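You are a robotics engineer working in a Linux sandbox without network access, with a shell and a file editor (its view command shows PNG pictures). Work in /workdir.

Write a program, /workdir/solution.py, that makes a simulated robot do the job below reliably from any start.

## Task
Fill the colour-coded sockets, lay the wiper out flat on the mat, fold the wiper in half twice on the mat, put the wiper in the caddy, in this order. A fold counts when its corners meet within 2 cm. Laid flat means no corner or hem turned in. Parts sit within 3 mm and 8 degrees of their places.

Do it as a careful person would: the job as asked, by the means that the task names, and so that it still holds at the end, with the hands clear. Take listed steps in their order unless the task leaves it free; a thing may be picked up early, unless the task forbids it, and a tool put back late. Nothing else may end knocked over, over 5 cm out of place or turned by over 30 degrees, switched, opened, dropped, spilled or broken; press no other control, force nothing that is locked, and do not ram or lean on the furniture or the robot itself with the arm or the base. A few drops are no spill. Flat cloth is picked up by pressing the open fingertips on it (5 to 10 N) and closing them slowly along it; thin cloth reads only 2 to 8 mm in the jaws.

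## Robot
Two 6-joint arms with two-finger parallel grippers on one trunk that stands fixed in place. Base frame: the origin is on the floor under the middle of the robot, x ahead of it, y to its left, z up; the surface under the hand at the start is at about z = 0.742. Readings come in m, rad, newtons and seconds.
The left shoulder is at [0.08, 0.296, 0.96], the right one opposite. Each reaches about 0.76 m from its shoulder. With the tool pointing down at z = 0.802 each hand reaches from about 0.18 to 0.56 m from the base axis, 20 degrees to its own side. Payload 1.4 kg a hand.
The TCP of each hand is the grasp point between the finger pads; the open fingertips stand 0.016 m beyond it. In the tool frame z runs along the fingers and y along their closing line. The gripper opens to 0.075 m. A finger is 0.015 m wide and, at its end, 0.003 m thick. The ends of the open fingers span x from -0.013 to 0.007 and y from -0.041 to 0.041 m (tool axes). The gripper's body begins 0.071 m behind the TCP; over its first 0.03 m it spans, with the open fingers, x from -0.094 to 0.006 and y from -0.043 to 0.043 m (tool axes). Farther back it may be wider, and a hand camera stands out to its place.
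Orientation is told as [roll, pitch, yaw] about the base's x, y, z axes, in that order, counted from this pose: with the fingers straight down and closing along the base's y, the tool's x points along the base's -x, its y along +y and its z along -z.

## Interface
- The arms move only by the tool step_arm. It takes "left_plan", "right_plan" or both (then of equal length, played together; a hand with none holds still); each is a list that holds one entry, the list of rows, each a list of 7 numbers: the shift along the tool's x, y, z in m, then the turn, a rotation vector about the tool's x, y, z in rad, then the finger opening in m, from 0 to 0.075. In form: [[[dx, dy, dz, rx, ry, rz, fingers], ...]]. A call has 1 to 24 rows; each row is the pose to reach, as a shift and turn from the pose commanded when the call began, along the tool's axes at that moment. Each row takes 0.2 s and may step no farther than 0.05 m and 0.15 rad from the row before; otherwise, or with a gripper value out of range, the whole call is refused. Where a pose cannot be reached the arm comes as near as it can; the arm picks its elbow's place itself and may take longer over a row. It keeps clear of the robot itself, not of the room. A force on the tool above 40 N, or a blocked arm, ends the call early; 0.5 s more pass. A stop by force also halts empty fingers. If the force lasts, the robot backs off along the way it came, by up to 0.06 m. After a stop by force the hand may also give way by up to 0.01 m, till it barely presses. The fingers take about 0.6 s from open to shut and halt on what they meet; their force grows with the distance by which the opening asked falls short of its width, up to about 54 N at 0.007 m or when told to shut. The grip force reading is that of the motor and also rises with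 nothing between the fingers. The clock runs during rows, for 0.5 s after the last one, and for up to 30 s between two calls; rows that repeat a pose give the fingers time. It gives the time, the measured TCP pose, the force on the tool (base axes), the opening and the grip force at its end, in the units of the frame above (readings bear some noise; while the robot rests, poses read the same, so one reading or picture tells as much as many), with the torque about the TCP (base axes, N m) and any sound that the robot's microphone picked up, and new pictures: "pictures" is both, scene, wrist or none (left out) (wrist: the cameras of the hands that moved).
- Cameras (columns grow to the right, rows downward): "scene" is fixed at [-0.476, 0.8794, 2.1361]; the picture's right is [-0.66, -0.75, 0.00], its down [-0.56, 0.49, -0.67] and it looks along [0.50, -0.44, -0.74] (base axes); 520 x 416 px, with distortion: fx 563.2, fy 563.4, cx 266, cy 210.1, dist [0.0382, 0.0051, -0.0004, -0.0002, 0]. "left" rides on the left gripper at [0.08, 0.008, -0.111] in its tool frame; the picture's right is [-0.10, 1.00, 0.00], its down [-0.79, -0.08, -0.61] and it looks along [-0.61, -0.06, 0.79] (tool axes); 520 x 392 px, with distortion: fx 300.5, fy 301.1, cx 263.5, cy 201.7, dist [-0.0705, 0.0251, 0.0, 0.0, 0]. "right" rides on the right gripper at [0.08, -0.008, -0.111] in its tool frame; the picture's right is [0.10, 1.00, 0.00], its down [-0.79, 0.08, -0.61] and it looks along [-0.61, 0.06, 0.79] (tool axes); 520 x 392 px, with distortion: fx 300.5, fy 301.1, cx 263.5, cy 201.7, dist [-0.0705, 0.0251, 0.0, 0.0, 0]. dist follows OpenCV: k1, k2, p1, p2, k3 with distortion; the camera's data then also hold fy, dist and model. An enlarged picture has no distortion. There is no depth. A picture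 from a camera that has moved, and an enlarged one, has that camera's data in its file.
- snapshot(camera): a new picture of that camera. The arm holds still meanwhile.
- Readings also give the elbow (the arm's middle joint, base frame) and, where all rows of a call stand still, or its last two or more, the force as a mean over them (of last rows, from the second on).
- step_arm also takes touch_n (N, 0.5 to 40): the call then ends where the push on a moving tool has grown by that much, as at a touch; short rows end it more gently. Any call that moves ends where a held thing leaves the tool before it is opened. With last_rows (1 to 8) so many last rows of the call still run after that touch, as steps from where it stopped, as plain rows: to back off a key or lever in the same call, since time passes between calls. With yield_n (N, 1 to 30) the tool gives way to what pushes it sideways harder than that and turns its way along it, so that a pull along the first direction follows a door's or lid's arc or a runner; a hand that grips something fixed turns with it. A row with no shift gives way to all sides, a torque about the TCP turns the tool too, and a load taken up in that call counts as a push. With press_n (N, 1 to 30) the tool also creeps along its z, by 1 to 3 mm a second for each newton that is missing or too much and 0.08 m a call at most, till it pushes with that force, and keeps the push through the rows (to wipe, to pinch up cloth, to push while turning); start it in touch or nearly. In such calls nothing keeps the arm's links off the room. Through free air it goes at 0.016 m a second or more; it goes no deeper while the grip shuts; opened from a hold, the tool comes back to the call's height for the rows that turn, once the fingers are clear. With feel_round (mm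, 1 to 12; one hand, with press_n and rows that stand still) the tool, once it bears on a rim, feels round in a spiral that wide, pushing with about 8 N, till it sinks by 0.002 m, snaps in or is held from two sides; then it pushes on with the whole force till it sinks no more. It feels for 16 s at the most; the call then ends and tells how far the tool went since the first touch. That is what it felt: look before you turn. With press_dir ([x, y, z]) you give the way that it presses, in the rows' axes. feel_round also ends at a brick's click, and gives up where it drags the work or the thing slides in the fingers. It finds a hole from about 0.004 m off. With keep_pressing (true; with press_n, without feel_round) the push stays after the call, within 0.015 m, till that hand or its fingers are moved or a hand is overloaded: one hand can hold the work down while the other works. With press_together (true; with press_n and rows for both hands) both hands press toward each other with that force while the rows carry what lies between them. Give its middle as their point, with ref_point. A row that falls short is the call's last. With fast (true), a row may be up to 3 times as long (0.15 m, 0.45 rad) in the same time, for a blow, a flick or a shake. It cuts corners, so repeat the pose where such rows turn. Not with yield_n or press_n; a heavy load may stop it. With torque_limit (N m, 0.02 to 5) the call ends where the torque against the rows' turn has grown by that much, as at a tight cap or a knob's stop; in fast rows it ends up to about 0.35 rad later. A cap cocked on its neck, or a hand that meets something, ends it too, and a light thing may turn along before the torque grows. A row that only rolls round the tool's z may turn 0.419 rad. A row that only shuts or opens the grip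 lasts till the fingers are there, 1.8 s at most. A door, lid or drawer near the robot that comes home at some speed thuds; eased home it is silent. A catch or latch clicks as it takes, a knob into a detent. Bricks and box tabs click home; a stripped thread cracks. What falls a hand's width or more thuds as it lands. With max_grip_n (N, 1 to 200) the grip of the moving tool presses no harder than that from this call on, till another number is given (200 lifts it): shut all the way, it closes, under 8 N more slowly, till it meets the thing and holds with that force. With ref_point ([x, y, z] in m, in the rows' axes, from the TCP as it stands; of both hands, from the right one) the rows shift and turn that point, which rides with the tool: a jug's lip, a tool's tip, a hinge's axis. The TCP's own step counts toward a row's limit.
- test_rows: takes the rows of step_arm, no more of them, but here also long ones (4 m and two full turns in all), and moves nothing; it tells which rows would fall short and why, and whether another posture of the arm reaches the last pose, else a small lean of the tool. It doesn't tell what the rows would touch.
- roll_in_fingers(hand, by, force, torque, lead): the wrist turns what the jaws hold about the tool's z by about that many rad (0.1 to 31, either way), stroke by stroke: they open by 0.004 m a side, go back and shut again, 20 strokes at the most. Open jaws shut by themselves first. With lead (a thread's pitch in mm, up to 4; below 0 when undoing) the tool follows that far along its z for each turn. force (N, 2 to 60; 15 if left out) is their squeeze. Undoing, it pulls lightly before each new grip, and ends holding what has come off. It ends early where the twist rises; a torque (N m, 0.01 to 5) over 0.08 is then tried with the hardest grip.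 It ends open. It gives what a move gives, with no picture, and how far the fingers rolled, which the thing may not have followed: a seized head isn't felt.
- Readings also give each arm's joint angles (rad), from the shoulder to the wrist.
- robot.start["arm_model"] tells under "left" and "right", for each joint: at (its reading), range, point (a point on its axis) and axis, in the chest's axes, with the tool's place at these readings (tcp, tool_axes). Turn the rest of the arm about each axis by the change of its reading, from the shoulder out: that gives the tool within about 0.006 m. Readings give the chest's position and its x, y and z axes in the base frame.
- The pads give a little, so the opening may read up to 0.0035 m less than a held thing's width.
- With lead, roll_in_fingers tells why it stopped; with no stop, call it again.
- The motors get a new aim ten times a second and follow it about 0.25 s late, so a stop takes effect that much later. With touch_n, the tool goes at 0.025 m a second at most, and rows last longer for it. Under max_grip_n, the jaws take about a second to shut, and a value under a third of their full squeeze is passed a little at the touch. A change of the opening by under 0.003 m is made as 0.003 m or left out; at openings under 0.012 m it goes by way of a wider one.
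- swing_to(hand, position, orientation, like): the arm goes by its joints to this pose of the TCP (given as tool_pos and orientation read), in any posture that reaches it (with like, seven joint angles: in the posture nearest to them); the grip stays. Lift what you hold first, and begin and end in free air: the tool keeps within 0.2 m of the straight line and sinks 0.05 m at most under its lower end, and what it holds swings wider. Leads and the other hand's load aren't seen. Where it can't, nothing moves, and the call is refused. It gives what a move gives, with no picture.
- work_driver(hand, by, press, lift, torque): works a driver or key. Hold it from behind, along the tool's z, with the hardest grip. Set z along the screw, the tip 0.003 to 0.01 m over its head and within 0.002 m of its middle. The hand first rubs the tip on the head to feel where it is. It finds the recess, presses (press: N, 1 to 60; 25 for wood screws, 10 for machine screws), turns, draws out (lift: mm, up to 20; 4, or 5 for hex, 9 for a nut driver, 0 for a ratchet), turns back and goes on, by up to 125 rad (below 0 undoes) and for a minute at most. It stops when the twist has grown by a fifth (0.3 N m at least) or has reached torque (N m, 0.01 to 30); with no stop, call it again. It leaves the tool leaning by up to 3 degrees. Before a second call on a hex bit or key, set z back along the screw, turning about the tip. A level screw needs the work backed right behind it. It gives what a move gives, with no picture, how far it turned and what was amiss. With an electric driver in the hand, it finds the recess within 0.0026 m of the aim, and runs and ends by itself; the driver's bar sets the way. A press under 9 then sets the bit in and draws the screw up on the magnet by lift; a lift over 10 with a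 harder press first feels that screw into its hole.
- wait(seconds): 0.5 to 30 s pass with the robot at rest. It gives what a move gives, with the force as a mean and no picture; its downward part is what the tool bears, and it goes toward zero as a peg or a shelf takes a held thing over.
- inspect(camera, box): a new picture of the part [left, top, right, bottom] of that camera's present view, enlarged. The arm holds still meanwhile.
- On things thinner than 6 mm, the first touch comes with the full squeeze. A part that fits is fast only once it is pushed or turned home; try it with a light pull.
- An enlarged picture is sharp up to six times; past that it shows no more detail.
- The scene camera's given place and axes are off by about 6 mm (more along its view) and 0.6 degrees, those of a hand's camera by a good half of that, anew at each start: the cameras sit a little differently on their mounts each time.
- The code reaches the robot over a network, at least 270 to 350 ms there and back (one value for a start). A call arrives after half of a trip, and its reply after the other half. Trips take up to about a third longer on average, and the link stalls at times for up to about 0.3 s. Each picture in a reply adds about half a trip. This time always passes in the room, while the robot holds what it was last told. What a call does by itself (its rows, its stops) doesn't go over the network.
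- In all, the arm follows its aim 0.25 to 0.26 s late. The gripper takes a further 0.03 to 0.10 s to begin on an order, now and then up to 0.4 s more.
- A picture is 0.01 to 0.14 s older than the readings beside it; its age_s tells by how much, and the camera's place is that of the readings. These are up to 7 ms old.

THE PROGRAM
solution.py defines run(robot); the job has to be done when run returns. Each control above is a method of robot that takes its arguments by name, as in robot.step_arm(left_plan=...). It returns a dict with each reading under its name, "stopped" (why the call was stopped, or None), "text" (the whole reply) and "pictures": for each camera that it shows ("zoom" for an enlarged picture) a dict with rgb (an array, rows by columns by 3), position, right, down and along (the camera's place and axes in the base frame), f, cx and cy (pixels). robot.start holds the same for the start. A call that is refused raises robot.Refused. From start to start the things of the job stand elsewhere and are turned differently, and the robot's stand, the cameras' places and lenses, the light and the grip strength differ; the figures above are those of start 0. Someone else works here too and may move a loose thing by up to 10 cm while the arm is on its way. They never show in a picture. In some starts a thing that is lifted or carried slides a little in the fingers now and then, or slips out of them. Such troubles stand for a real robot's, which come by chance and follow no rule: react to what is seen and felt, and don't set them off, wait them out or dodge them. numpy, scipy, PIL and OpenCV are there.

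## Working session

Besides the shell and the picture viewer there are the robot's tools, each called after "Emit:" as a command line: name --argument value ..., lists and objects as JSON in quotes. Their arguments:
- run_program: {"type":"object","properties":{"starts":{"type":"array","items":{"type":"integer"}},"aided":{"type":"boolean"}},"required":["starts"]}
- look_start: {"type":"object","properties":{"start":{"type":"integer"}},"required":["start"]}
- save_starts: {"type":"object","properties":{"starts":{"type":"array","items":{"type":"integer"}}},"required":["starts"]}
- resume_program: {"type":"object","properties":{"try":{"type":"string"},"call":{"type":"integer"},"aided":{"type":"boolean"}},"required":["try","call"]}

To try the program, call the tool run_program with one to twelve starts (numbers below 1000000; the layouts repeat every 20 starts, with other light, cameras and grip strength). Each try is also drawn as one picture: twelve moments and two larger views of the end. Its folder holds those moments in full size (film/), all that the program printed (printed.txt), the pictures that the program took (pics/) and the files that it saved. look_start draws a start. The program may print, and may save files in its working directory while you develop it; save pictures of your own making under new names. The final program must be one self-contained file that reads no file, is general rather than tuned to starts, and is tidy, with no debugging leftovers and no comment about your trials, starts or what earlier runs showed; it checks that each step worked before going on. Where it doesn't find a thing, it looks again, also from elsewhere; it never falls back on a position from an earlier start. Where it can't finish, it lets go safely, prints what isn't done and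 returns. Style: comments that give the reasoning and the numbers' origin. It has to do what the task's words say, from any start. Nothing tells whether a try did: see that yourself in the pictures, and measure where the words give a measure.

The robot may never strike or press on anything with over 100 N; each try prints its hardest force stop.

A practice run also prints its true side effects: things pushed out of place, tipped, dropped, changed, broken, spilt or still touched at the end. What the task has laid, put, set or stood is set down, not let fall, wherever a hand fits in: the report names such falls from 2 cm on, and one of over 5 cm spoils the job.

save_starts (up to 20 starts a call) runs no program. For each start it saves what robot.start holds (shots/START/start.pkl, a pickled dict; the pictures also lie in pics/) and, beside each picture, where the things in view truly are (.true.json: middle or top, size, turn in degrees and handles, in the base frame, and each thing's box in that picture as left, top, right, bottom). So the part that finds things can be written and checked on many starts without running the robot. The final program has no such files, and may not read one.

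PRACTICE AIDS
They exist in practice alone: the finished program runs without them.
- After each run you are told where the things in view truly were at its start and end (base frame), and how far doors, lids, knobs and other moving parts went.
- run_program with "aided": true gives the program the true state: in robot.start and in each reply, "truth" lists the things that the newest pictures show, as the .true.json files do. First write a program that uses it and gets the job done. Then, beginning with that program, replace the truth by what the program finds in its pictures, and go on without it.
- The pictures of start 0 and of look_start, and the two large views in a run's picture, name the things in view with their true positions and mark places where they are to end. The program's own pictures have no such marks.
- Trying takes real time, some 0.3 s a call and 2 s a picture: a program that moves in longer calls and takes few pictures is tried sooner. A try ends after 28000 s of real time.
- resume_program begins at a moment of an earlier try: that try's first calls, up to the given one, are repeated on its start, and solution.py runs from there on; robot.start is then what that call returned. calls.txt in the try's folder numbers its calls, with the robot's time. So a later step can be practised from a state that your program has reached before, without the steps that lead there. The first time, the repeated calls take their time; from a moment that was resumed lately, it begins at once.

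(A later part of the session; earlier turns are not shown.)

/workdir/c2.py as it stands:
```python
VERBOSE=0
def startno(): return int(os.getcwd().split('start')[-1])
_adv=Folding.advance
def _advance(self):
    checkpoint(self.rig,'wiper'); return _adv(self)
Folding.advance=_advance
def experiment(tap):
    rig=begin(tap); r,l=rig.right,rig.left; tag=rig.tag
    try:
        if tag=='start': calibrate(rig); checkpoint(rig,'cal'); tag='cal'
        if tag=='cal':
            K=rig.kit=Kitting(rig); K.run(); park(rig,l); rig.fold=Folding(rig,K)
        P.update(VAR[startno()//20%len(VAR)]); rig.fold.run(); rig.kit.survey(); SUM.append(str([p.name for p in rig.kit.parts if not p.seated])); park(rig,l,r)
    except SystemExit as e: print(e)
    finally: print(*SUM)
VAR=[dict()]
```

```bash
cd /workdir && wc -l src/*.py dev.py cdev.py c2.py && cat src/65_folding.py
```

```text
   163 src/10_geometry.py
    79 src/15_vision.py
   361 src/20_arm.py
   199 src/30_mat.py
   253 src/50_parts.py
   354 src/55_kitting.py
   112 src/60_wiper.py
   445 src/65_folding.py
    67 dev.py
    27 cdev.py
    16 c2.py
  2076 total


# ---------------------------------------------------------------------------------------------
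# Steps 2 to 4: the wiper is laid out, folded twice and put away
# ---------------------------------------------------------------------------------------------

TRAY_ALONG = 0.17       # the packet's place in the tray: here the hand's camera stays clear of the parts
P = dict(hem=0.003, g=0.04, edge=-0.005, F=8, used=0.038, brush=0.035, h=0.01, extra=0.0, pin=0.012, troll=-0.08, tF=6)


def touching(xy, R):
    """Where the fingertips rest on cloth; a leaning tip meets it with its edge, 7 mm off its line."""
    return at(xy, MAT_Z + 0.001 + 0.007 * abs(R[2, 0]))


def facing_in(ahead, side, lean=0.0):
    """Axes of a hand that faces the other one and closes along `ahead`; leaning that way, it reaches farther.

    Tilted by 0.45, the two grippers' bodies stay 3 cm apart when their tips are 13 cm apart.
    """
    return turn(-lean * at(across(ahead), 0)) @ tool(angle_of(-side * across(ahead)), 0.45)


def polyline(corners, steps):
    """Rows along straight pieces between corners, no entry changing by more than its step."""
    corners = np.array(corners, float)
    return [row for a, b in zip(corners, corners[1:])
            for row in np.linspace(a, b, int(np.max(np.abs(b - a) / steps)) + 2)[1:]]


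class Folding:
    def __init__(self, rig, kitting):
        self.rig, self.kitting = rig, kitting
        self.near_edge, self.right_edge = rig.mat - MAT_HALF
        self.place = rig.mat + [-0.03, -0.33]       # where the wiper is expected
        self.ahead = np.array([1.0, 0.0])           # about the direction of its long side as it lay flat
        self.z = HEM_Z                              # the height of its outline
        self.smoothed = self.caddy_seen = False
        self.scoops = 0

    # -- Looking

    def view(self, arm, target, height=0.96):
        """A picture with the target in the part of it that the fingers leave free."""
        yaw = arm.outward(target)
        for tilt in np.arange(-0.1, 0.7, 0.1):
            R = tool(yaw, tilt)
            p = at(target + target - arm.camera_at(at(target, height), R).on_plane([260, 120], MAT_Z), height)
            while p[0] < 0.25:      # keeps the camera off the robot's own deck
                p[0] += 0.01
            if arm.ease(p, R) > 0.03:
                self.rig.fly({arm: (p, R, OPEN)}, hold=1)
                return [self.rig.look(arm)]
        return []

    def survey(self):
        """Finds the wiper, and looks from more places until its whole hem has been seen."""
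        arm, z = self.rig.left if self.place[1] > self.rig.mat[1] + 0.15 else self.rig.right, self.z
        self.clear_for(arm)
        cameras = self.view(arm, self.place)
        search = [self.place + shift for shift in ([0, -0.2], [0.15, 0], [0, 0.2], [-0.15, 0])] + [self.rig.mat]
        for _ in range(8):
            outline = Outline(cameras, self.place, z) if cameras else None
            if outline and outline.found:
                self.place = outline.centre
                if len(outline.unseen) < 4:
                    break
                # The next view is aimed where most of the hem is still hidden.
                target = outline.unseen[(dist(outline.unseen[:, None], outline.unseen) < 0.1).sum(1).argmax()]
            elif search:
                target = search.pop(0)
            cameras += self.view(arm, target)
        if not (outline and outline.found):
            raise Unfinished("the wiper is nowhere to be seen")
        self.ahead = outline.facing(self.ahead).ahead
        return outline

    def clear_for(self, arm):
        other = self.rig.right if arm is self.rig.left else self.rig.left
        if other.pose[0][1] * other.side < 0.4:
            park(self.rig, other)

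    # -- Touching

    def hover(self, spots, opening, outline):
        """Goes above {arm: (place, axes)}, and checks from there that the wiper is still as the outline has it."""
        self.rig.fly({arm: (at(xy, MAT_Z + 0.06), R, opening) for arm, (xy, R) in spots.items()}, hold=1)
        cameras = [self.rig.look(arm) for arm in spots]
        if not all(outline.agrees(camera) for camera in cameras):
            raise Unfinished("the wiper is no longer where it was")
        return cameras

    def press(self, spots, opening, force):
        """Sets open fingertips down at {arm: (place, axes)}; returns the places commanded."""
        self.rig.fly({arm: (touching(xy, R) + 0.012 * UP, R, opening) for arm, (xy, R) in spots.items()}, pace=0.015)
        aims = {arm: touching(xy + 0.7 * (xy - arm.pose[0][:2]), R) for arm, (xy, R) in spots.items()}
        self.go({arm: [(aims[arm], R, opening, force * share) for share in (0, 0.3, 0.6, 1, 1)]
                 for arm, (_, R) in spots.items()})
        return aims

    def go(self, paths):
        stopped = self.rig.follow(paths)
        if stopped:
            raise Unfinished(f"a move with the wiper was cut short: {stopped}")

    def pinch(self, spots, opening, force, shift=(0, 0), least=0.0012):
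        """Presses on the wiper and closes slowly along it, while the hands move by `shift`.

        If less than `least` is then between the fingers, they smooth the cloth out again.
        """
        aims = self.press(spots, opening, force)

        def paths(rows):
            return {arm: [(aims[arm] + at(shift, 0) * (1 - gap / opening), R, gap, force * share) for gap, share in rows]
                    for arm, (_, R) in spots.items()}

        for _ in range(4):
            # A pleat that buckles between the fingers can be taken for a lost hold, which ends the call.
            gap = min(arm.width for arm in spots)
            if not self.rig.follow(paths([(gap, 1)] + polyline([(gap, 1), (0, 1)], 0.0045) + [(0, 1)] * 3)):
                break
        self.widths = [round(arm.width * 1e3, 1) for arm in spots]
        if min(arm.width for arm in spots) < least:
            self.rig.follow(paths(polyline([(0, 1), (opening, 1), (opening, 0)], [0.0045, 0.5])))
            raise Unfinished("the fingers caught too little of the wiper")
        self.go(paths([(0, 0.5), (0, 0)]))

    def check_hold(self, arms):
        for arm in arms:
            if arm.width < 0.001:       # empty fingers read 0, a single pleat 1.7 mm or more
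                raise Unfinished(f"the {arm.name} hand has no hold on the wiper")

    def rise(self, *arms):
        self.rig.withdraw(arms, 0.8, pace=0.015)

    def tilt_for(self, arm, spots, turns):
        """The yaws and the least tilt with which a hand follows these spots on the mat and turns."""
        yaws = turns + np.mean([arm.outward(xy) for xy in spots] - turns)
        some = np.linspace(0, len(spots) - 1, 4).astype(int)
        return yaws, max(arm.least_tilt([at(spots[i], MAT_Z), at(spots[i], MAT_Z + 0.06)], yaws[i]) for i in some)

    def drag(self, arm, outline, spots, turns, opening):
        """Slides the wiper under open fingertips, which go through the spots and turn by the turns.

        They hold it better than the mat does, so it follows them like a card.
        """
        yaws, tilt = self.tilt_for(arm, spots, turns)
        start = {arm: (spots[0], tool(yaws[0], tilt))}
        self.hover(start, opening, outline)
        self.press(start, opening, 3)
        R = tool(yaws[-1], tilt)
        self.go({arm: [(touching(xy, R), tool(yaw, tilt), opening, 3) for xy, yaw in zip(spots, yaws)]})
        # Friction leaves the soft arm about 8 mm behind.
        end = touching(2 * spots[-1] - arm.pose[0][:2], R)
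        self.go({arm: [(end, R, opening, 3)] * 2 + [(touching(spots[-1], R), R, opening, 0)]})
        self.rise(arm)
        self.place = spots[-1] + turned(outline.centre - spots[0], turns[-1])
        self.ahead = turned(outline.ahead, turns[-1])

    def slide(self, outline, offset, stations):
        """Slides the folded wiper, held at an offset from its centre, through (x, y, turn) stations."""
        stations = [(*outline.centre, 0)] + stations
        rows = np.array(stations[:1] + polyline(stations, [0.015, 0.015, 0.08]))
        self.drag(self.rig.right, outline, rows[:, :2] + turned(offset, rows[:, 2]), rows[:, 2], OPEN)

    def tow(self, outline, goal, angle):
        """Draws the flat wiper to a goal and turns it by an angle.

        One layer buckles if it is pushed or twisted.  So it is held far to the front, at a spot
        behind which it swings by the angle of its own accord, as a trailer does.
        """
        holds = plane_grid([0, 0], outline.size / 2 - 0.032, 0.01).reshape(-1, 2) @ [outline.ahead, outline.left]
        travels = goal + turned(holds, angle) - outline.centre - holds
        shares = np.linspace(0, 1, int(dist(travels, 0).max() / 0.015) + 3)
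        spots, turns = outline.centre + holds + shares[:, None, None] * travels, np.zeros((len(shares), len(holds)))
        for i in range(1, len(shares)):
            # 0.008 m2 stands for the wiper's size; it comes from summing the friction over its area.
            levers = (across(turned(holds, turns[i - 1])) * travels).sum(1) * shares[1]
            turns[i] = turns[i - 1] + levers / (0.008 + dist(holds, 0) ** 2)
        # A pressing fingertip can catch on the mat's edge, so it keeps to one side of it.
        inside = (MAT_HALF - np.abs(spots - self.rig.mat)).min(-1)
        usable = ((inside.min(0) > 0.027) | (inside.max(0) < -0.027)) & (spots[..., 0].min(0) > self.near_edge + 0.02)
        usable &= dist(spots, self.rig.right.foot).max(0) < 0.61
        lead = (holds * unit(travels)).sum(1)
        cost = np.abs(angle - turns[-1]) - 8 * lead * dist(travels, 0) + 20 * np.maximum(0.03 - lead, 0)
        for i in np.nonzero(usable)[0][np.argsort(cost[usable])][:60:3]:
            if self.tilt_for(self.rig.right, spots[:, i], turns[:, i])[1] < 0.7:
                self.mark(f'tow {(holds[i]@np.c_[outline.ahead,outline.left]).round(3)} {travels[i].round(3)} a{angle:.2f} gives{turns[-1,i]:.2f}')
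                return self.drag(self.rig.right, outline, spots[:, i], turns[:, i], 0.03)
        raise Unfinished("the wiper is out of reach")

    # -- Step 2: flat on the mat

    def lay_out(self, outline):
        """One move toward the flat wiper's place on the mat; says whether it is there already.

        A hem that meets the mat's 2 mm step head on is turned under.  So one corner is lifted over
        the step, and the hem then climbs it slantwise, starting from that corner.
        """
        mat = self.rig.mat
        # At x = 0.48 both hands reach it well and have room to lay the first fold toward the robot.
        goal = np.array([np.clip(0.48, mat[0] - 0.04, mat[0] + 0.04), mat[1] - 0.03])
        angle, onto = angle_of(outline.ahead), outline.corners[[0, 3], 1] - self.right_edge
        if dist(outline.centre, goal) < 0.025 and abs(angle) < 0.15:
            return True

        def slanted(least, x, pick, depth):
            """Tows until the hem slants by `least`, with the corner that `pick` picks so deep on the mat."""
            slant = np.copysign(max(abs(angle), least), angle) - angle
            offsets = turned(outline.corners - outline.centre, slant)
            self.tow(outline, np.array([max(x, self.near_edge + 0.02 - offsets[:, 0].min()),
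                                        self.right_edge + depth - pick(offsets[[0, 3], 1])]), slant)

        if onto.min() > 0.01:
            self.tow(outline, goal, -angle)
        elif onto.max() > 0.075:        # there is room for the fingers on the mat
            slanted(max(abs(angle), 0.3) + 0.1, outline.centre[0], min, 0.04)
        elif onto.max() > 0.004:
            slanted(0.3, outline.centre[0], max, 0.095)
        elif onto.max() < -0.06 or onto.min() > -0.03 or outline.centre[0] < goal[0] - 0.04:
            slanted(0.15, goal[0], max, -0.025)
        else:
            self.lift_corner(outline, outline.corners[3 * onto.argmax()], 0.07 - onto.max())
        return False

    def lift_corner(self, outline, corner, by):
        """Pinches a corner up and draws it to the left, and the rest of the wiper after it."""
        arm, yaw = self.rig.right, angle_of(outline.ahead)
        side = np.sign((corner - outline.centre) @ outline.ahead)
        xy = corner - 0.018 * side * outline.ahead - 0.028 * outline.left
        end, swing = xy + [0, by + 0.025], 2.5 * side * by      # rad a metre: see tow
        R = tool(yaw, arm.least_tilt([at(xy, MAT_Z), at(end, MAT_Z + 0.06)], yaw))
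        self.hover({arm: (xy, R)}, 0.04, outline)
        self.pinch({arm: (xy, R)}, 0.04, 7)
        # The corner's tip hangs 3 cm from the fingers.  It is kept off the mat, and then laid down going backward.
        rows = polyline([(*xy, 0, 0), (*xy, 0.036, 0), (*end, 0.036, swing), (*(end - [0, 0.008]), 0.022, swing),
                         (*(end - [0, 0.025]), 0.008, swing)], [0.01, 0.01, 0.01, 0.1])
        self.go({arm: [(at(row, MAT_Z + row[2]), turn(row[3] * UP) @ R, 0) for row in rows]})
        self.rig.grip({arm: 0.04}, rows=4)
        self.rise(arm)
        self.place, self.ahead = outline.centre + [side * by / 3, by / 2], turned(outline.ahead, swing)

    # -- Step 3: the folds

    def lean_for(self, spots, ahead, height):
        return max(arm.least_lean([at(xy, MAT_Z + height)], lambda lean: facing_in(ahead, arm.side, lean))
                   for arm, xy in spots.items())

    def fold_first(self, outline):
        """Lifts the wiper by the middles of its long hems, so that the halves hang together, and lays it down."""
        rig, ahead = self.rig, outline.ahead
        spots = {rig.left: outline.corners[[0, 3]].mean(0) - 0.025 * outline.left,
                 rig.right: outline.corners[[1, 2]].mean(0) + 0.025 * outline.left}
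        top = max(self.near_edge + 0.22 - outline.centre[0], 0.01)
        lean = self.lean_for({arm: xy + top * ahead for arm, xy in spots.items()}, ahead, 0.18)
        holds = {arm: (xy, facing_in(ahead, arm.side)) for arm, xy in spots.items()}
        self.hover(holds, 0.04, outline)
        self.pinch(holds, 0.04, 7)
        # The halves hang 14 to 17 cm long.  Their hems are first brushed along the mat until they trail, and
        # then kept taut on the way down; set down slack, the lower hem would be rolled under.
        way = [(0, 0.18), (0, 0.17), (0.07, 0.137), (0.12, 0.1), (0.165, 0.052), (0.19, 0.015), (0.21, 0.006)]
        rows = polyline([(0, 0.005, 0)] + [(top - back, height, lean * (1 - back / 0.21)) for back, height in way],
                        [0.011, 0.011, 0.1])
        self.go({arm: [(at(xy + shift * ahead, MAT_Z + height), facing_in(ahead, arm.side, lean), 0)
                       for shift, height, lean in rows] for arm, xy in spots.items()})
        self.check_hold(spots)
        rig.grip({arm: 0.04 for arm in spots}, rows=4)
        self.rise(*spots)
        self.place = outline.centre + (top - 0.135) * ahead

    def turn_strip(self, outline):
        """Slides the strip to where the second fold is made: pointing ahead, its open side to the left."""
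        # Nearer than 0.26 the hands would meet the robot's deck; farther left, the parts in their sockets.
        goal = np.array([max(0.26, self.near_edge + 0.015) + WIPER[1] / 2, self.rig.mat[1]])
        angle = np.pi / 2 - angle_of(outline.ahead)
        if dist(outline.centre, goal) < 0.014 and abs(angle) < 0.1:
            return True
        # While it turns, its corners are to stay on the mat.
        pivot = np.maximum(goal, self.rig.mat - MAT_HALF + 0.175)
        stations = [(*pivot, 0), (*pivot, angle)] if abs(angle) > 0.3 else []
        self.slide(outline, np.zeros(2), stations + [(*goal, angle)])
        return False

    def fold_second(self, outline):
        """Carries the strip's near end over onto its far end."""
        rig, ahead, left = self.rig, -outline.left, outline.ahead
        near, far = outline.corners[[3, 0]].mean(0), outline.corners[[2, 1]]
        half = outline.size[0] / 2 - 0.021

        def hands(middle, left):
            return {arm: middle + arm.side * half * left for arm in rig.arms}

        def rows(middle, left, height, lean, opening):
            return {arm: (at(xy, MAT_Z + height), facing_in(-across(left), arm.side, lean), opening)
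                    for arm, xy in hands(middle, left).items()}

        def swing(shares, end, end_left, lean):
            path = [rows(start + k * (end - start), unit(left + k * (end_left - left)),
                         0.006 + 0.008 * k + 0.15 * np.sqrt(k - k * k), lean * k, 0) for k in shares]
            self.go({arm: [row[arm] for row in path] for arm in rig.arms})
            self.check_hold(rig.arms)

        # The inner fingers pin the strip and the outer ones push its hem toward them: so both layers buckle.
        opening = P['g']
        start = near + (P['edge'] + opening) * ahead
        holds = {arm: (xy, facing_in(ahead, arm.side, 0.05)) for arm, xy in hands(start - opening / 2 * ahead, left).items()}
        self.hover(holds, opening, outline)
        self.pinch(holds, opening, P['F'], opening / 2 * ahead, least=0.0033)
        self.mark('pinched')
        shares = (1 - np.cos(np.linspace(0, np.pi, 25)[1:])) / 2
        swing(shares[:11], far.mean(0) - P['used'] * ahead, left, 0)

        # Pinching draws the far end a centimetre or two out of place, so it is measured again from half way.
        far = np.array([corner_seen(rig.look(arm), xy, unit(ahead + arm.side * left)) for arm, xy in zip(rig.arms, far)])
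        self.mark('mid'+str((far*1e3).round().tolist()))
        end_left = unit(far[0] - far[1])
        ahead = -across(end_left)
        end = far.mean(0) - P['used'] * ahead
        lean = self.lean_for(hands(end, end_left), ahead, 0.012)
        swing(shares[11:], end, end_left, lean)
        self.mark('down')

        # The hem stands up between the fingers; it springs flat as they open and pass on above it.
        lean = self.lean_for(hands(end + P['brush'] * ahead, end_left), ahead, 0.04)
        for shift, height in ((0.014, 0.016), (P['brush'], 0.03)):
            rig.fly(rows(end + shift * ahead, end_left, height, lean, 0.045), pace=0.005)
        self.mark('brushed')
        rig.fly(rows(end, end_left, 0.13, lean, None))
        self.place, self.z, self.smoothed = end - 0.015 * ahead, PACKET_Z, False

    def turn_packet(self, outline):
        """Turns the packet so that its last fold faces the tray; says whether it does already."""
        angle = wrap(self.kitting.caddy.yaw - angle_of(outline.ahead))
        if abs(angle) < 0.3:
            return True
        self.slide(outline, np.zeros(2), [(*outline.centre, angle)])
        return False

    def flatten_hem(self, outline):
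        """Takes out the kink that the pinch leaves 15 mm from the upper hem.

        Pressed flat, the hem springs back to 45 degrees.  So it is bent the other way: one fingertip
        holds it down and draws it 12 mm toward the other, which raises a small arch at the kink.
        """
        arm, left, yaw = self.rig.right, outline.left, angle_of(outline.ahead)
        for hem in outline.corners[2] - 0.016 * outline.ahead, outline.corners[1] + 0.016 * outline.ahead:
            tilt = arm.least_tilt([at(hem + 0.05 * left, z) for z in (MAT_Z, MAT_Z + 0.06)], yaw, roll=-0.15)
            camera, = self.hover({arm: (hem, tool(yaw, tilt))}, 0.012, outline)
            pin = edge_seen(camera, hem, -left) + (0.034 + P['hem']) * left
            self.rig.fly({arm: (at(pin - 0.006 * left, MAT_Z + 0.035), tool(yaw, tilt, -0.15), None)})
            aim = self.press({arm: (pin - 0.006 * left, tool(yaw, tilt, -0.15))}, 0.012, 4)[arm] + 0.003 * UP
            # Rows are (opening, roll, force).  The lower finger pins the packet while the other lays the hem out.
            rows = polyline([(0.012, -0.15, 4), (0.034, -0.15, 4), (0.034, 0, 4), (0.034, 0, 4), (0.023, 0, 4),
                             (0.023, 0, 4), (0.034, 0, 4), (0.034, 0, 0)], [0.003, 0.05, 1.5])
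            self.go({arm: [(aim - at((gap - 0.012) / 2 * left, roll * gap / 2), tool(yaw, tilt, roll), gap, force)
                           for gap, roll, force in rows]})
            self.rise(arm)
            self.mark('flattened')

    # -- Step 4: into the caddy

    def line_up(self, outline):
        """Slides the packet beside the tray; says whether it is there already."""
        caddy = self.kitting.caddy
        goal, angle = caddy.place([TRAY_ALONG, -0.29]), wrap(caddy.yaw - angle_of(outline.ahead))
        if np.all(np.abs(caddy.local(outline.centre) - caddy.local(goal)) < [0.015, 0.04]) and abs(angle) < 0.12:
            return True
        self.slide(outline, -0.025 * outline.ahead, [(*goal, angle)])
        return False

    def put_away(self, outline):
        """Takes the packet by its last fold, draws it over the tray's rim, and lays it down inside."""
        rig, arm, caddy = self.rig, self.rig.left, self.kitting.caddy
        pin = P['pin'] + 0.002 * self.scoops
        self.scoops += 1
        left, yaw, opening = outline.left, angle_of(outline.ahead), pin + 0.012
        fold, end = outline.corners[[0, 3]].mean(0), caddy.place([TRAY_ALONG, 0.075 - pin])
        tilt = arm.least_tilt([at(xy, z) for xy in (fold - 0.03 * left, end) for z in (MAT_Z, MAT_Z + 0.06)], yaw)
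        R = tool(yaw, tilt, P['troll'])
        self.clear_for(arm)
        camera, = self.hover({arm: (fold, R)}, opening, outline)
        start = edge_seen(camera, fold, left) - pin * left
        self.pinch({arm: (start + opening / 2 * left, R)}, opening, P['tF'], -(opening / 2 + P['extra']) * left, least=0.002)
        self.mark('scooped')
        rim = caddy.place([TRAY_ALONG, -0.13])
        way = polyline([(*start, MAT_Z + 0.008, yaw), (*(start + 0.02 * outline.left), MAT_Z + 0.02, yaw), (*rim, STRIP_Z + 0.014, caddy.yaw),
                        (*caddy.place([TRAY_ALONG, -0.05]), STRIP_Z + 0.014, caddy.yaw), (*end, TRAY_Z + 0.01, caddy.yaw)], [0.012, 0.012, 0.01, 0.05])
        path = [(row[:3], tool(row[3], tilt), 0) for row in way]
        k = len(path) * 2 // 3
        self.go({arm: path[:k]}); self.mark('rim')
        self.go({arm: path[k:]}); self.mark('in')
        self.check_hold([arm])
        rig.move({arm: (at(end + 0.018 * across(heading(caddy.yaw)), TRAY_Z + 0.01), tool(caddy.yaw, tilt), 0.036)}, pace=0.006, hold=2)
        self.rise(arm)
        self.place = caddy.place([TRAY_ALONG, 0])

    def let_go(self):
        """After a mishap: lowers what is still held, lets go of it and gets the hands clear."""
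        rig = self.rig
        for arm in rig.arms:
            p, R = arm.pose
            if arm.gap < 0.005 and arm.width > 0.001:
                rig.move({arm: (at(p, min(p[2], self.kitting.floor_at(p) + 0.012)), R, 0)}, pace=0.012)
        rig.grip({arm: max(arm.width, 0.04) for arm in rig.arms}, rows=4)
        self.rise(*rig.arms)
        rig.withdraw(rig.arms, 0.87)

    def advance(self):
        """Looks how far the work has got, and makes the next move; says whether it is all done."""
        outline, caddy = self.survey(), self.kitting.caddy
        self.mark('seen', outline)
        folds = outline.folds()
        if folds == 0:
            if self.lay_out(outline):
                self.fold_first(outline)
        elif folds == 1:
            if self.turn_strip(outline):
                self.fold_second(outline)
        elif folds is None:
            raise SystemExit('mess')
        elif caddy.within(TRAY_BOX, outline.corners, 0.003).all():
            return True
        elif not self.smoothed:
            if self.turn_packet(outline):
                self.flatten_hem(outline)
                self.smoothed = True
        elif not self.caddy_seen:
            self.kitting.run()      # makes sure of the parts again, and finds where the caddy now stands
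            self.caddy_seen = True
        elif self.line_up(outline):
            self.put_away(outline)
        return False

    def run(self):
        for _ in range(30):
            try:
                if self.advance():
                    return
            except Unfinished as mishap:
                print(f"trying again: {mishap}")
                self.let_go()
        raise Unfinished("the wiper is not folded and put away")

    def mark(self, tag, outline=None):
        pass
```

```bash
cd /workdir && cat src/60_wiper.py src/10_geometry.py dev.py cdev.py c2.py mk.sh
```

```text
# ---------------------------------------------------------------------------------------------
# The wiper, as the cameras show it
# ---------------------------------------------------------------------------------------------

WIPER = np.array([0.338, 0.278])        # its sides, measured in pictures
HEM_Z = MAT_Z + 0.002
PACKET_Z = MAT_Z + 0.005


def red_on_plane(cameras, points):
    """Which of the points the cameras see, and which of those as red."""
    seen = red = 0
    for camera in cameras:
        pixels = camera.pixel(points)
        # Glancing views blur the hem, so they count for less.
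        weight = (sample(camera.clear, pixels) > 0.99) * (camera.p[2] - MAT_Z) / dist(points, camera.p) ** 3
        seen, red = seen + weight, red + weight * sample(colour_masks(camera.rgb)["red"], pixels)
    return seen > 0, red > 0.5 * seen


def corner_seen(camera, near, outward):
    """Where a picture shows a corner of the wiper that was within 4 cm of `near`."""
    grid = plane_grid(near, 0.05, 0.001)
    points = grid[opened(red_on_plane([camera], at(grid, HEM_Z))[1], 1)]
    if len(points) < 30:
        raise Unfinished("the wiper's end has been drawn away")
    return points[np.argsort(points @ outward)[-10:]].mean(0) + 0.002 * outward


def edge_seen(camera, near, outward):
    """Where a picture from straight above shows an edge of the packet that was within 2 cm of `near`."""
    steps = plane_grid([0, 0], [0.025, 0.01], 0.0005)
    seen, red = red_on_plane([camera], at(near + steps @ [outward, across(outward)], PACKET_Z))
    if not 0.1 < red.mean() < 0.9 or seen.mean() < 0.95:
        raise Unfinished("the wiper's edge doesn't show")
    return near + 0.05 * (red.mean() - 0.5) * outward


class Outline:
    """The wiper seen from above, and the four-sided figure that fits it best."""

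    def __init__(self, cameras, near, z=HEM_Z):
        grid = plane_grid(near, 0.4, 0.002)
        seen, red = red_on_plane(cameras, at(grid, z))
        pieces = ndimage.label(opened(red, 1))[0]
        cloth = ndimage.binary_fill_holes(pieces == np.bincount(pieces.ravel(), minlength=2)[1:].argmax() + 1)
        self.z, self.area = z, cloth.sum() * 0.002 ** 2
        self.found = self.area > 0.004      # the red gauge shows a third of that at most
        if not self.found:
            return
        around = grown(cloth, 1) & ~cloth
        self.points, self.unseen = grid[cloth], grid[around & ~seen]
        self.hem = grid[around & seen | cloth & grown(around & seen, 1)]

        box = cv2.boxPoints(cv2.minAreaRect(self.points.astype(np.float32))).astype(float)
        self.corners = box[np.argsort(np.arctan2(*(box - box.mean(0)).T[::-1]))]
        for scale in (0.008, 0.003):
            self.fit_sides(scale)
        self.centre = self.corners.mean(0)

    def depths(self, points):
        """How far points lie inside each side."""
        inward = across(unit(np.roll(self.corners, -1, 0) - self.corners))
        return ((points[..., None, :] - self.corners) * inward).sum(-1)

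    def fit_sides(self, scale):
        depths, lines = self.depths(self.hem), []
        for i, (a, b) in enumerate(zip(self.corners, np.roll(self.corners, -1, 0))):
            mine = depths.argmin(1) == i
            share, depth = (self.hem[mine] - a) @ (b - a) / dist(a, b) ** 2, depths[mine, i]
            ends = least_squares(lambda e: np.r_[e[0] + share * (e[1] - e[0]) - depth, 0.3 * e], [0, 0],
                                 loss="soft_l1", f_scale=scale, x_scale=0.01).x
            lines.append(np.cross(*at([a, b] + ends[:, None] * across(unit(b - a)), 1.0)))
        crossings = np.cross(np.roll(lines, 1, 0), lines)
        self.corners = crossings[:, :2] / crossings[:, 2:]

    def facing(self, ahead):
        """Orders the corners near left, near right, far right, far left, looking about along `ahead`."""
        first = np.argmax(unit(self.corners - np.roll(self.corners, 1, 0)) @ -ahead)
        self.corners = near_left, near_right, far_right, far_left = np.roll(self.corners, -first, 0)
        along, aside = far_left + far_right - near_left - near_right, near_left + far_left - near_right - far_right
        self.size = np.array([dist(along, 0), dist(aside, 0)]) / 2
        self.ahead = unit(unit(along) - across(unit(aside)))
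        self.left = across(self.ahead)
        return self

    def flaw(self):
        """How far the hem strays from the figure, and how much of each corner is missing."""
        return np.abs(self.depths(self.hem).min(1)).max(), dist(self.points[:, None], self.corners).min(0)

    def folds(self):
        """How often the wiper is folded, going by its size; None if it lies askew or crumpled."""
        stray, missing = self.flaw()
        for folds, size in enumerate((WIPER, WIPER * [0.5, 1], WIPER / 2)):
            if np.all(np.abs(self.size - size) < 0.016) and stray < 0.02 and missing.max() < 0.022:
                return folds
        return None

    def agrees(self, camera):
        """Whether a later picture still shows the wiper here, to within 8 mm."""
        grid, z = plane_grid(self.centre, 0.3, 0.004), self.z
        seen, red = red_on_plane([camera], at(grid, z))
        seen &= dist(grid, camera.p[:2]) < 1.2 * (camera.p[2] - z)
        depth = self.depths(grid).min(-1)
        # Folds stand up to 22 mm high, and so hide more of the mat than they lie on.
        raised = self.depths(camera.on_plane(camera.pixel(at(grid, z)), z + 0.022)).min(-1)
        # Where it catches the light it is paler, yet still redder than the table or the mat.
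        pale = camera.sample(tints(smooth(camera.rgb, 0.7))[0], at(grid, z)) > 0.25
        wrong = seen & np.where(red, np.maximum(depth, raised) < -0.008, ~pale & (depth > 0.008)) & (depth > -0.04)
        return wrong.sum() < 40
import copy

import cv2
import numpy as np
from scipy import ndimage
from scipy.optimize import least_squares
from scipy.spatial.transform import Rotation

# ---------------------------------------------------------------------------------------------
# Geometry and cameras
# ---------------------------------------------------------------------------------------------

MAT_Z = 0.742                       # the work surface, as given
TABLE_Z = MAT_Z - 0.002             # the mat is 2 mm thick
OPEN = 0.075                        # the widest opening of the fingers
TIP = np.array([0.0, 0.0, 0.016])   # the fingertips in the tool frame; all poses below are theirs
DOWN = np.diag([-1.0, 1.0, -1.0])   # the tool's axes at roll = pitch = yaw = 0
UP = np.array([0.0, 0.0, 1.0])


class Unfinished(Exception):
    """A step can't be done; the text says why."""


def turn(rotvec):
    return Rotation.from_rotvec(rotvec).as_matrix()


def rotvec(matrix):
    return Rotation.from_matrix(matrix).as_rotvec()


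def unit(v):
    v = np.asarray(v, float)
    return v / np.linalg.norm(v, axis=-1, keepdims=True)


def dist(a, b):
    return np.linalg.norm(np.asarray(a, float) - b, axis=-1)


def wrap(value, period=2 * np.pi):
    return (value + period / 2) % period - period / 2


def heading(angle):
    return np.array([np.cos(angle), np.sin(angle)])


def angle_of(v):
    return float(np.arctan2(v[1], v[0]))


def across(v):
    """The plane vector a quarter turn to the left of v."""
    return np.stack([-v[..., 1], v[..., 0]], -1)


def turned(v, angle):
    """Plane vectors turned to the left by angles."""
    return np.cos(angle)[..., None] * v + np.sin(angle)[..., None] * across(v)


def at(xy, z):
    """Plane points with a height added."""
    xy = np.asarray(xy, float)[..., :2]
    return np.concatenate([xy, np.broadcast_to(z, xy.shape[:-1])[..., None]], -1)


def orthonormal(matrix):
    u, _, vt = np.linalg.svd(matrix)
    return u @ vt


def tool(yaw, tilt=0.0, roll=0.0):
    """Tool axes for a hand that faces `yaw`, its fingers leaning that way by `tilt`."""
    return Rotation.from_euler("ZYX", [yaw, -tilt, roll]).as_matrix() @ DOWN


def between(a, b, share):
    """The pose (place, axes) that share of the way from pose a to pose b."""
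    return a[0] + share * (b[0] - a[0]), a[1] @ turn(share * rotvec(a[1].T @ b[1]))


class Camera:
    """A picture together with the pose and lens that took it."""

    def __init__(self, picture):
        self.rgb = picture["rgb"]
        self.p = np.array(picture["position"], float)
        self.R = orthonormal(np.stack([picture["right"], picture["down"], picture["along"]], 1))
        self.f = picture["f"]
        self.K = np.array([[self.f, 0, picture["cx"]], [0, picture.get("fy", self.f), picture["cy"]], [0, 0, 1.0]])
        self.lens = np.array(picture.get("dist", np.zeros(5)), float)
        self.clear = np.ones(self.rgb.shape[:2], bool)      # the pixels that the robot doesn't hide

    def placed(self, p, R):
        other = copy.copy(self)
        other.p, other.R = p, R
        return other

    def nudged(self, step):
        """Shifted by step[:3] and turned by step[3:] about its own place, in base axes."""
        return self.placed(self.p + step[:3], turn(step[3:6]) @ self.R)

    def pixel(self, points):
        q = (np.asarray(points, float) - self.p) @ self.R
        depth = np.maximum(q[..., 2], 1e-4)
        x, y = q[..., 0] / depth, q[..., 1] / depth
        r2 = np.minimum(x * x + y * y, 3.0)     # the lens polynomial means nothing far outside
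        k1, k2, p1, p2, k3 = self.lens
        gain = 1 + r2 * (k1 + r2 * (k2 + r2 * k3))
        xd = x * gain + 2 * p1 * x * y + p2 * (r2 + 2 * x * x)
        yd = y * gain + p1 * (r2 + 2 * y * y) + 2 * p2 * x * y
        return np.stack([self.K[0, 0] * xd + self.K[0, 2], self.K[1, 1] * yd + self.K[1, 2]], -1)

    def ray(self, pixels):
        pixels = np.asarray(pixels, float)
        flat = cv2.undistortPoints(pixels.reshape(-1, 1, 2), self.K, self.lens).reshape(pixels.shape)
        return at(flat, 1.0) @ self.R.T

    def on_plane(self, pixels, z):
        d = self.ray(pixels)
        return (self.p + d * ((z - self.p[2]) / np.minimum(d[..., 2], -1e-3))[..., None])[..., :2]

    def inside(self, pixels, margin=2):
        height, width = self.rgb.shape[:2]
        return ((pixels >= margin) & (pixels <= [width - 1 - margin, height - 1 - margin])).all(-1)

    def sample(self, image, points):
        """Values of an image of this camera where the points appear (0 outside it)."""
        return sample(image, self.pixel(points))


def sample(image, pixels):
    pixels = np.clip(pixels, -10, 1e4)
    rows = [pixels[..., 1], pixels[..., 0]]
    image = np.asarray(image, np.float32)
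    if image.ndim == 2:
        return ndimage.map_coordinates(image, rows, order=1)
    return np.stack([ndimage.map_coordinates(image[..., c], rows, order=1) for c in range(image.shape[2])], -1)


def smooth(image, sigma):
    return cv2.GaussianBlur(np.asarray(image, np.float32), (0, 0), sigma)


def disc(radius):
    return cv2.getStructuringElement(cv2.MORPH_ELLIPSE, (2 * radius + 1, 2 * radius + 1))


def opened(mask, radius):
    return cv2.morphologyEx(mask.astype(np.uint8), cv2.MORPH_OPEN, disc(radius)) > 0


def grown(mask, radius):
    return cv2.dilate(mask.astype(np.uint8), disc(radius)) > 0


def plane_grid(centre, half, step):
    """Plane points round a centre; the first index runs along x, the second along y."""
    axes = [c + np.arange(-h, h + step / 2, step) for c, h in zip(centre, np.broadcast_to(half, 2))]
    return np.stack(np.meshgrid(*axes, indexing="ij"), -1)


# ======================= DEV =======================
import pickle, time as _time, traceback, glob, os
np.set_printoptions(linewidth=200, suppress=True, precision=4)
class Tap:
    def __init__(s, robot): s._r=robot; s.start=robot.start; s.Refused=robot.Refused; s.log=[('start',{},robot.start)]; s.truth={}; s._t(robot.start); s.base=0
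    def _t(s,o):
        for t in o.get('truth',[]) or []: s.truth[t['name']+('_top' if 'top' in t else '')]=t
    def __getattr__(s,n):
        def f(**k):
            o=getattr(s._r,n)(**k); s.log.append((n,k,o)); s._t(o); return o
        return f
def _key(o): return np.r_[o['time_s']*0.01,o['left_joint angles'],o['right_joint angles']]
def checkpoint(rig,tag):
    r=rig.robot; o=r.wait(seconds=0.5); rig.robot=None
    n=r.base+len(r.log)-1
    blob=pickle.dumps((rig,r.start,r.truth,n,tag)); rig.robot=r
    f='/workdir/tmp/states/%d_%d'%(_time.time()*1000,os.getpid())
    open(f+'.pkl','wb').write(blob); np.save(f+'.npy',_key(o)); open('trace.txt','a').write(f'CP {tag} {n}\n')
def _rebind():
    import sys,types
    m=sys.modules.get(Rig.__module__)
    if m is None or getattr(m,'Rig',None) is not Rig:
        m=types.ModuleType(Rig.__module__); m.__dict__.update(globals()); sys.modules[Rig.__module__]=m
def begin(tap):
    _rebind()
    if tap.start['time_s']<0.01:
        rig=Rig(tap); rig.tag='start'; return rig
    k=_key(tap.start); fs=sorted(glob.glob('/workdir/tmp/states/*.npy'))[::-1]
    d=[np.abs(np.load(f)-k).max() for f in fs]; f=fs[int(np.argmin(d))]
    now=tap.start; exact=min(d)<0.002
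    if not exact:
        sp=tap._r.snapshot(camera='scene')['pictures']['scene']['position']
        for f in fs:
            rig,start,truth,n,tag=pickle.load(open(f[:-4]+'.pkl','rb'))
            if dist(rig.scene.p,sp)<1e-3: break
        else: raise SystemExit('no state')
        print('loose state',tag)
    rig,start,truth,n,tag=pickle.load(open(f[:-4]+'.pkl','rb'))
    tap.start=start; tap.truth={**truth,**tap.truth}; tap.base=n; rig.robot=tap; rig.tag=tag if exact else 'loose'
    for a in rig.arms:
        a.read(now); a.anchored=exact
        if not exact: a.command=a.read_p,a.read_R; a.gap=a.width
    return rig
def variant():
    n=int(open('/workdir/tmp/variant').read()); open('/workdir/tmp/variant','w').write(str(n+1)); print('variant',n); return n
def offset(rig): return rig.mat-np.array(rig.robot.truth['mat_top']['top'][:2])
def peek(rig,c=None,half=0.3):
    c=at(rig.mat+[-0.05,0],0.75) if c is None else c; p=rig.scene; u,v=p.pixel(c); w=p.f*half/((c-p.p)@p.R[:,2])
    rig.robot.inspect(camera='scene',box=[int(max(u-w,0)),int(max(v-0.8*w,0)),int(min(u+w,520)),int(min(v+0.8*w,416))])
    t=rig.robot.truth.get('wiper')
    if t: return np.array(t['own_corners'])[:,:2]+offset(rig)
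def tell(rig,tag,c=None,half=0.3):
    W=peek(rig,c,half); t=rig.robot.truth['wiper']; z=np.array(t['own_corners'])[:,2]-MAT_Z
    print(tag,np.round(np.c_[W,z]*1000).astype(int).tolist(),'top',round((t['top_z']-MAT_Z)*1000),t['lies_open'],'sides',np.round(dist(W,np.roll(W,1,0))*1000).astype(int),'gaps',[round(a.width*1000,1) for a in rig.arms])
    return W
_CAMS=[]; _look=Rig.look
def _spy(rig,arm,box=None):
    c=_look(rig,arm,box); r=rig.robot
    _CAMS.append(dict(cam=dict(c.__dict__),arm=arm.name,pose=arm.pose,width=arm.width,mount=arm.mount(),mat=rig.mat,truth=dict(r.truth),n=r.base+len(r.log)-1,note=getattr(rig,'note',''),zoom=box is not None)); return c
Rig.look=_spy
def run(robot):
    tap=Tap(robot)
    try: experiment(tap)
    except Exception: traceback.print_exc(limit=-3)
    finally: pickle.dump([(n,k,{a:b for a,b in o.items() if a!='pictures'}) for n,k,o in tap.log],open('log.pkl','wb')); pickle.dump(_CAMS,open('cams.pkl','wb'))
def truth(rig):
    rig.robot.inspect(camera='scene',box=[0,0,520,416]); t=rig.robot.truth['wiper']; W=np.array(t['own_corners']); W[:,:2]+=offset(rig); return W,t
def now(rig): return max(o.get('time_s',0) for _,_,o in rig.robot.log)
def rep(rig,tag,o=None):
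    W,t=truth(rig); s=f"{rig.robot.base+len(rig.robot.log)-1} {tag} t{now(rig):.0f} "+str(np.round((W-[0,0,MAT_Z])*1000).astype(int).tolist()).replace(' ','')+f" top{(t['top_z']-MAT_Z)*1e3:.0f} w{rig.left.width*1e3:.1f},{rig.right.width*1e3:.1f}"
    if o is not None:
        f,m=o.flaw(); s+=f" | size{(o.size*1e3).round().astype(int)} flaw{f*1e3:.0f} {(m*1e3).round().astype(int)} err{(dist(W[:,None,:2],o.corners).min(1)*1e3).round().astype(int)} uns{len(o.unseen)} folds{o.folds()}"
    open('trace.txt','a').write(s+'\n')
    if VERBOSE: print(s)
    return W
SUM=[]
LAST=[np.zeros((3,3))]
def _mark(self,tag,o=None):
    W=rep(self.rig,tag,o); d=np.sort(dist(W[:,None],W).ravel())*1e3; top=(self.rig.robot.truth['wiper']['top_z']-MAT_Z)*1e3
    if o is not None:
        k=o.folds(); s=f'F{top:.0f}' if k==0 else f'S{d[6]:.0f}' if k==1 else f'P{d[-1]:.0f}' if k==2 else '?'
        if k==2:
            D=np.c_[(W[[2,3,0],:2]-W[1,:2])@np.c_[-o.left,o.ahead],W[[2,3,0],2]-W[1,2]]*1e3
            if np.abs(D-LAST[0]).max()>2.5: LAST[0]=D; s+='('+'|'.join(','.join(f'{v:.0f}' for v in r) for r in D)+')'
        SUM.append(s)
    elif tag in('pinched','scooped'): SUM.append(str(self.widths).replace(' ',''))
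    if SNAPS and o is None: snaps(self.rig)
Folding.mark=_mark
def snaps(rig):
    for a in rig.arms: rig.look(a)
VERBOSE=1; SNAPS=0
Outline.z=PACKET_Z
VERBOSE=0
def startno(): return int(os.getcwd().split('start')[-1])
_adv=Folding.advance
def _advance(self):
    checkpoint(self.rig,'wiper'); return _adv(self)
Folding.advance=_advance
def experiment(tap):
    rig=begin(tap); r,l=rig.right,rig.left; tag=rig.tag
    try:
        if tag=='start': calibrate(rig); checkpoint(rig,'cal'); tag='cal'
        if tag=='cal':
            K=rig.kit=Kitting(rig); K.run(); park(rig,l); rig.fold=Folding(rig,K)
        P.update(VAR[startno()//20%len(VAR)]); rig.fold.run(); rig.kit.survey(); SUM.append(str([p.name for p in rig.kit.parts if not p.seated])); park(rig,l,r)
    except SystemExit as e: print(e)
    finally: print(*SUM)
VAR=[dict()]
#!/bin/bash
# mk.sh exp.py... -> solution.py with the dev harness ; lib.py for offline use
cat src/[1-8]*.py > lib.py
cat lib.py dev.py "$@" > solution.py
python3 -m py_compile solution.py
```

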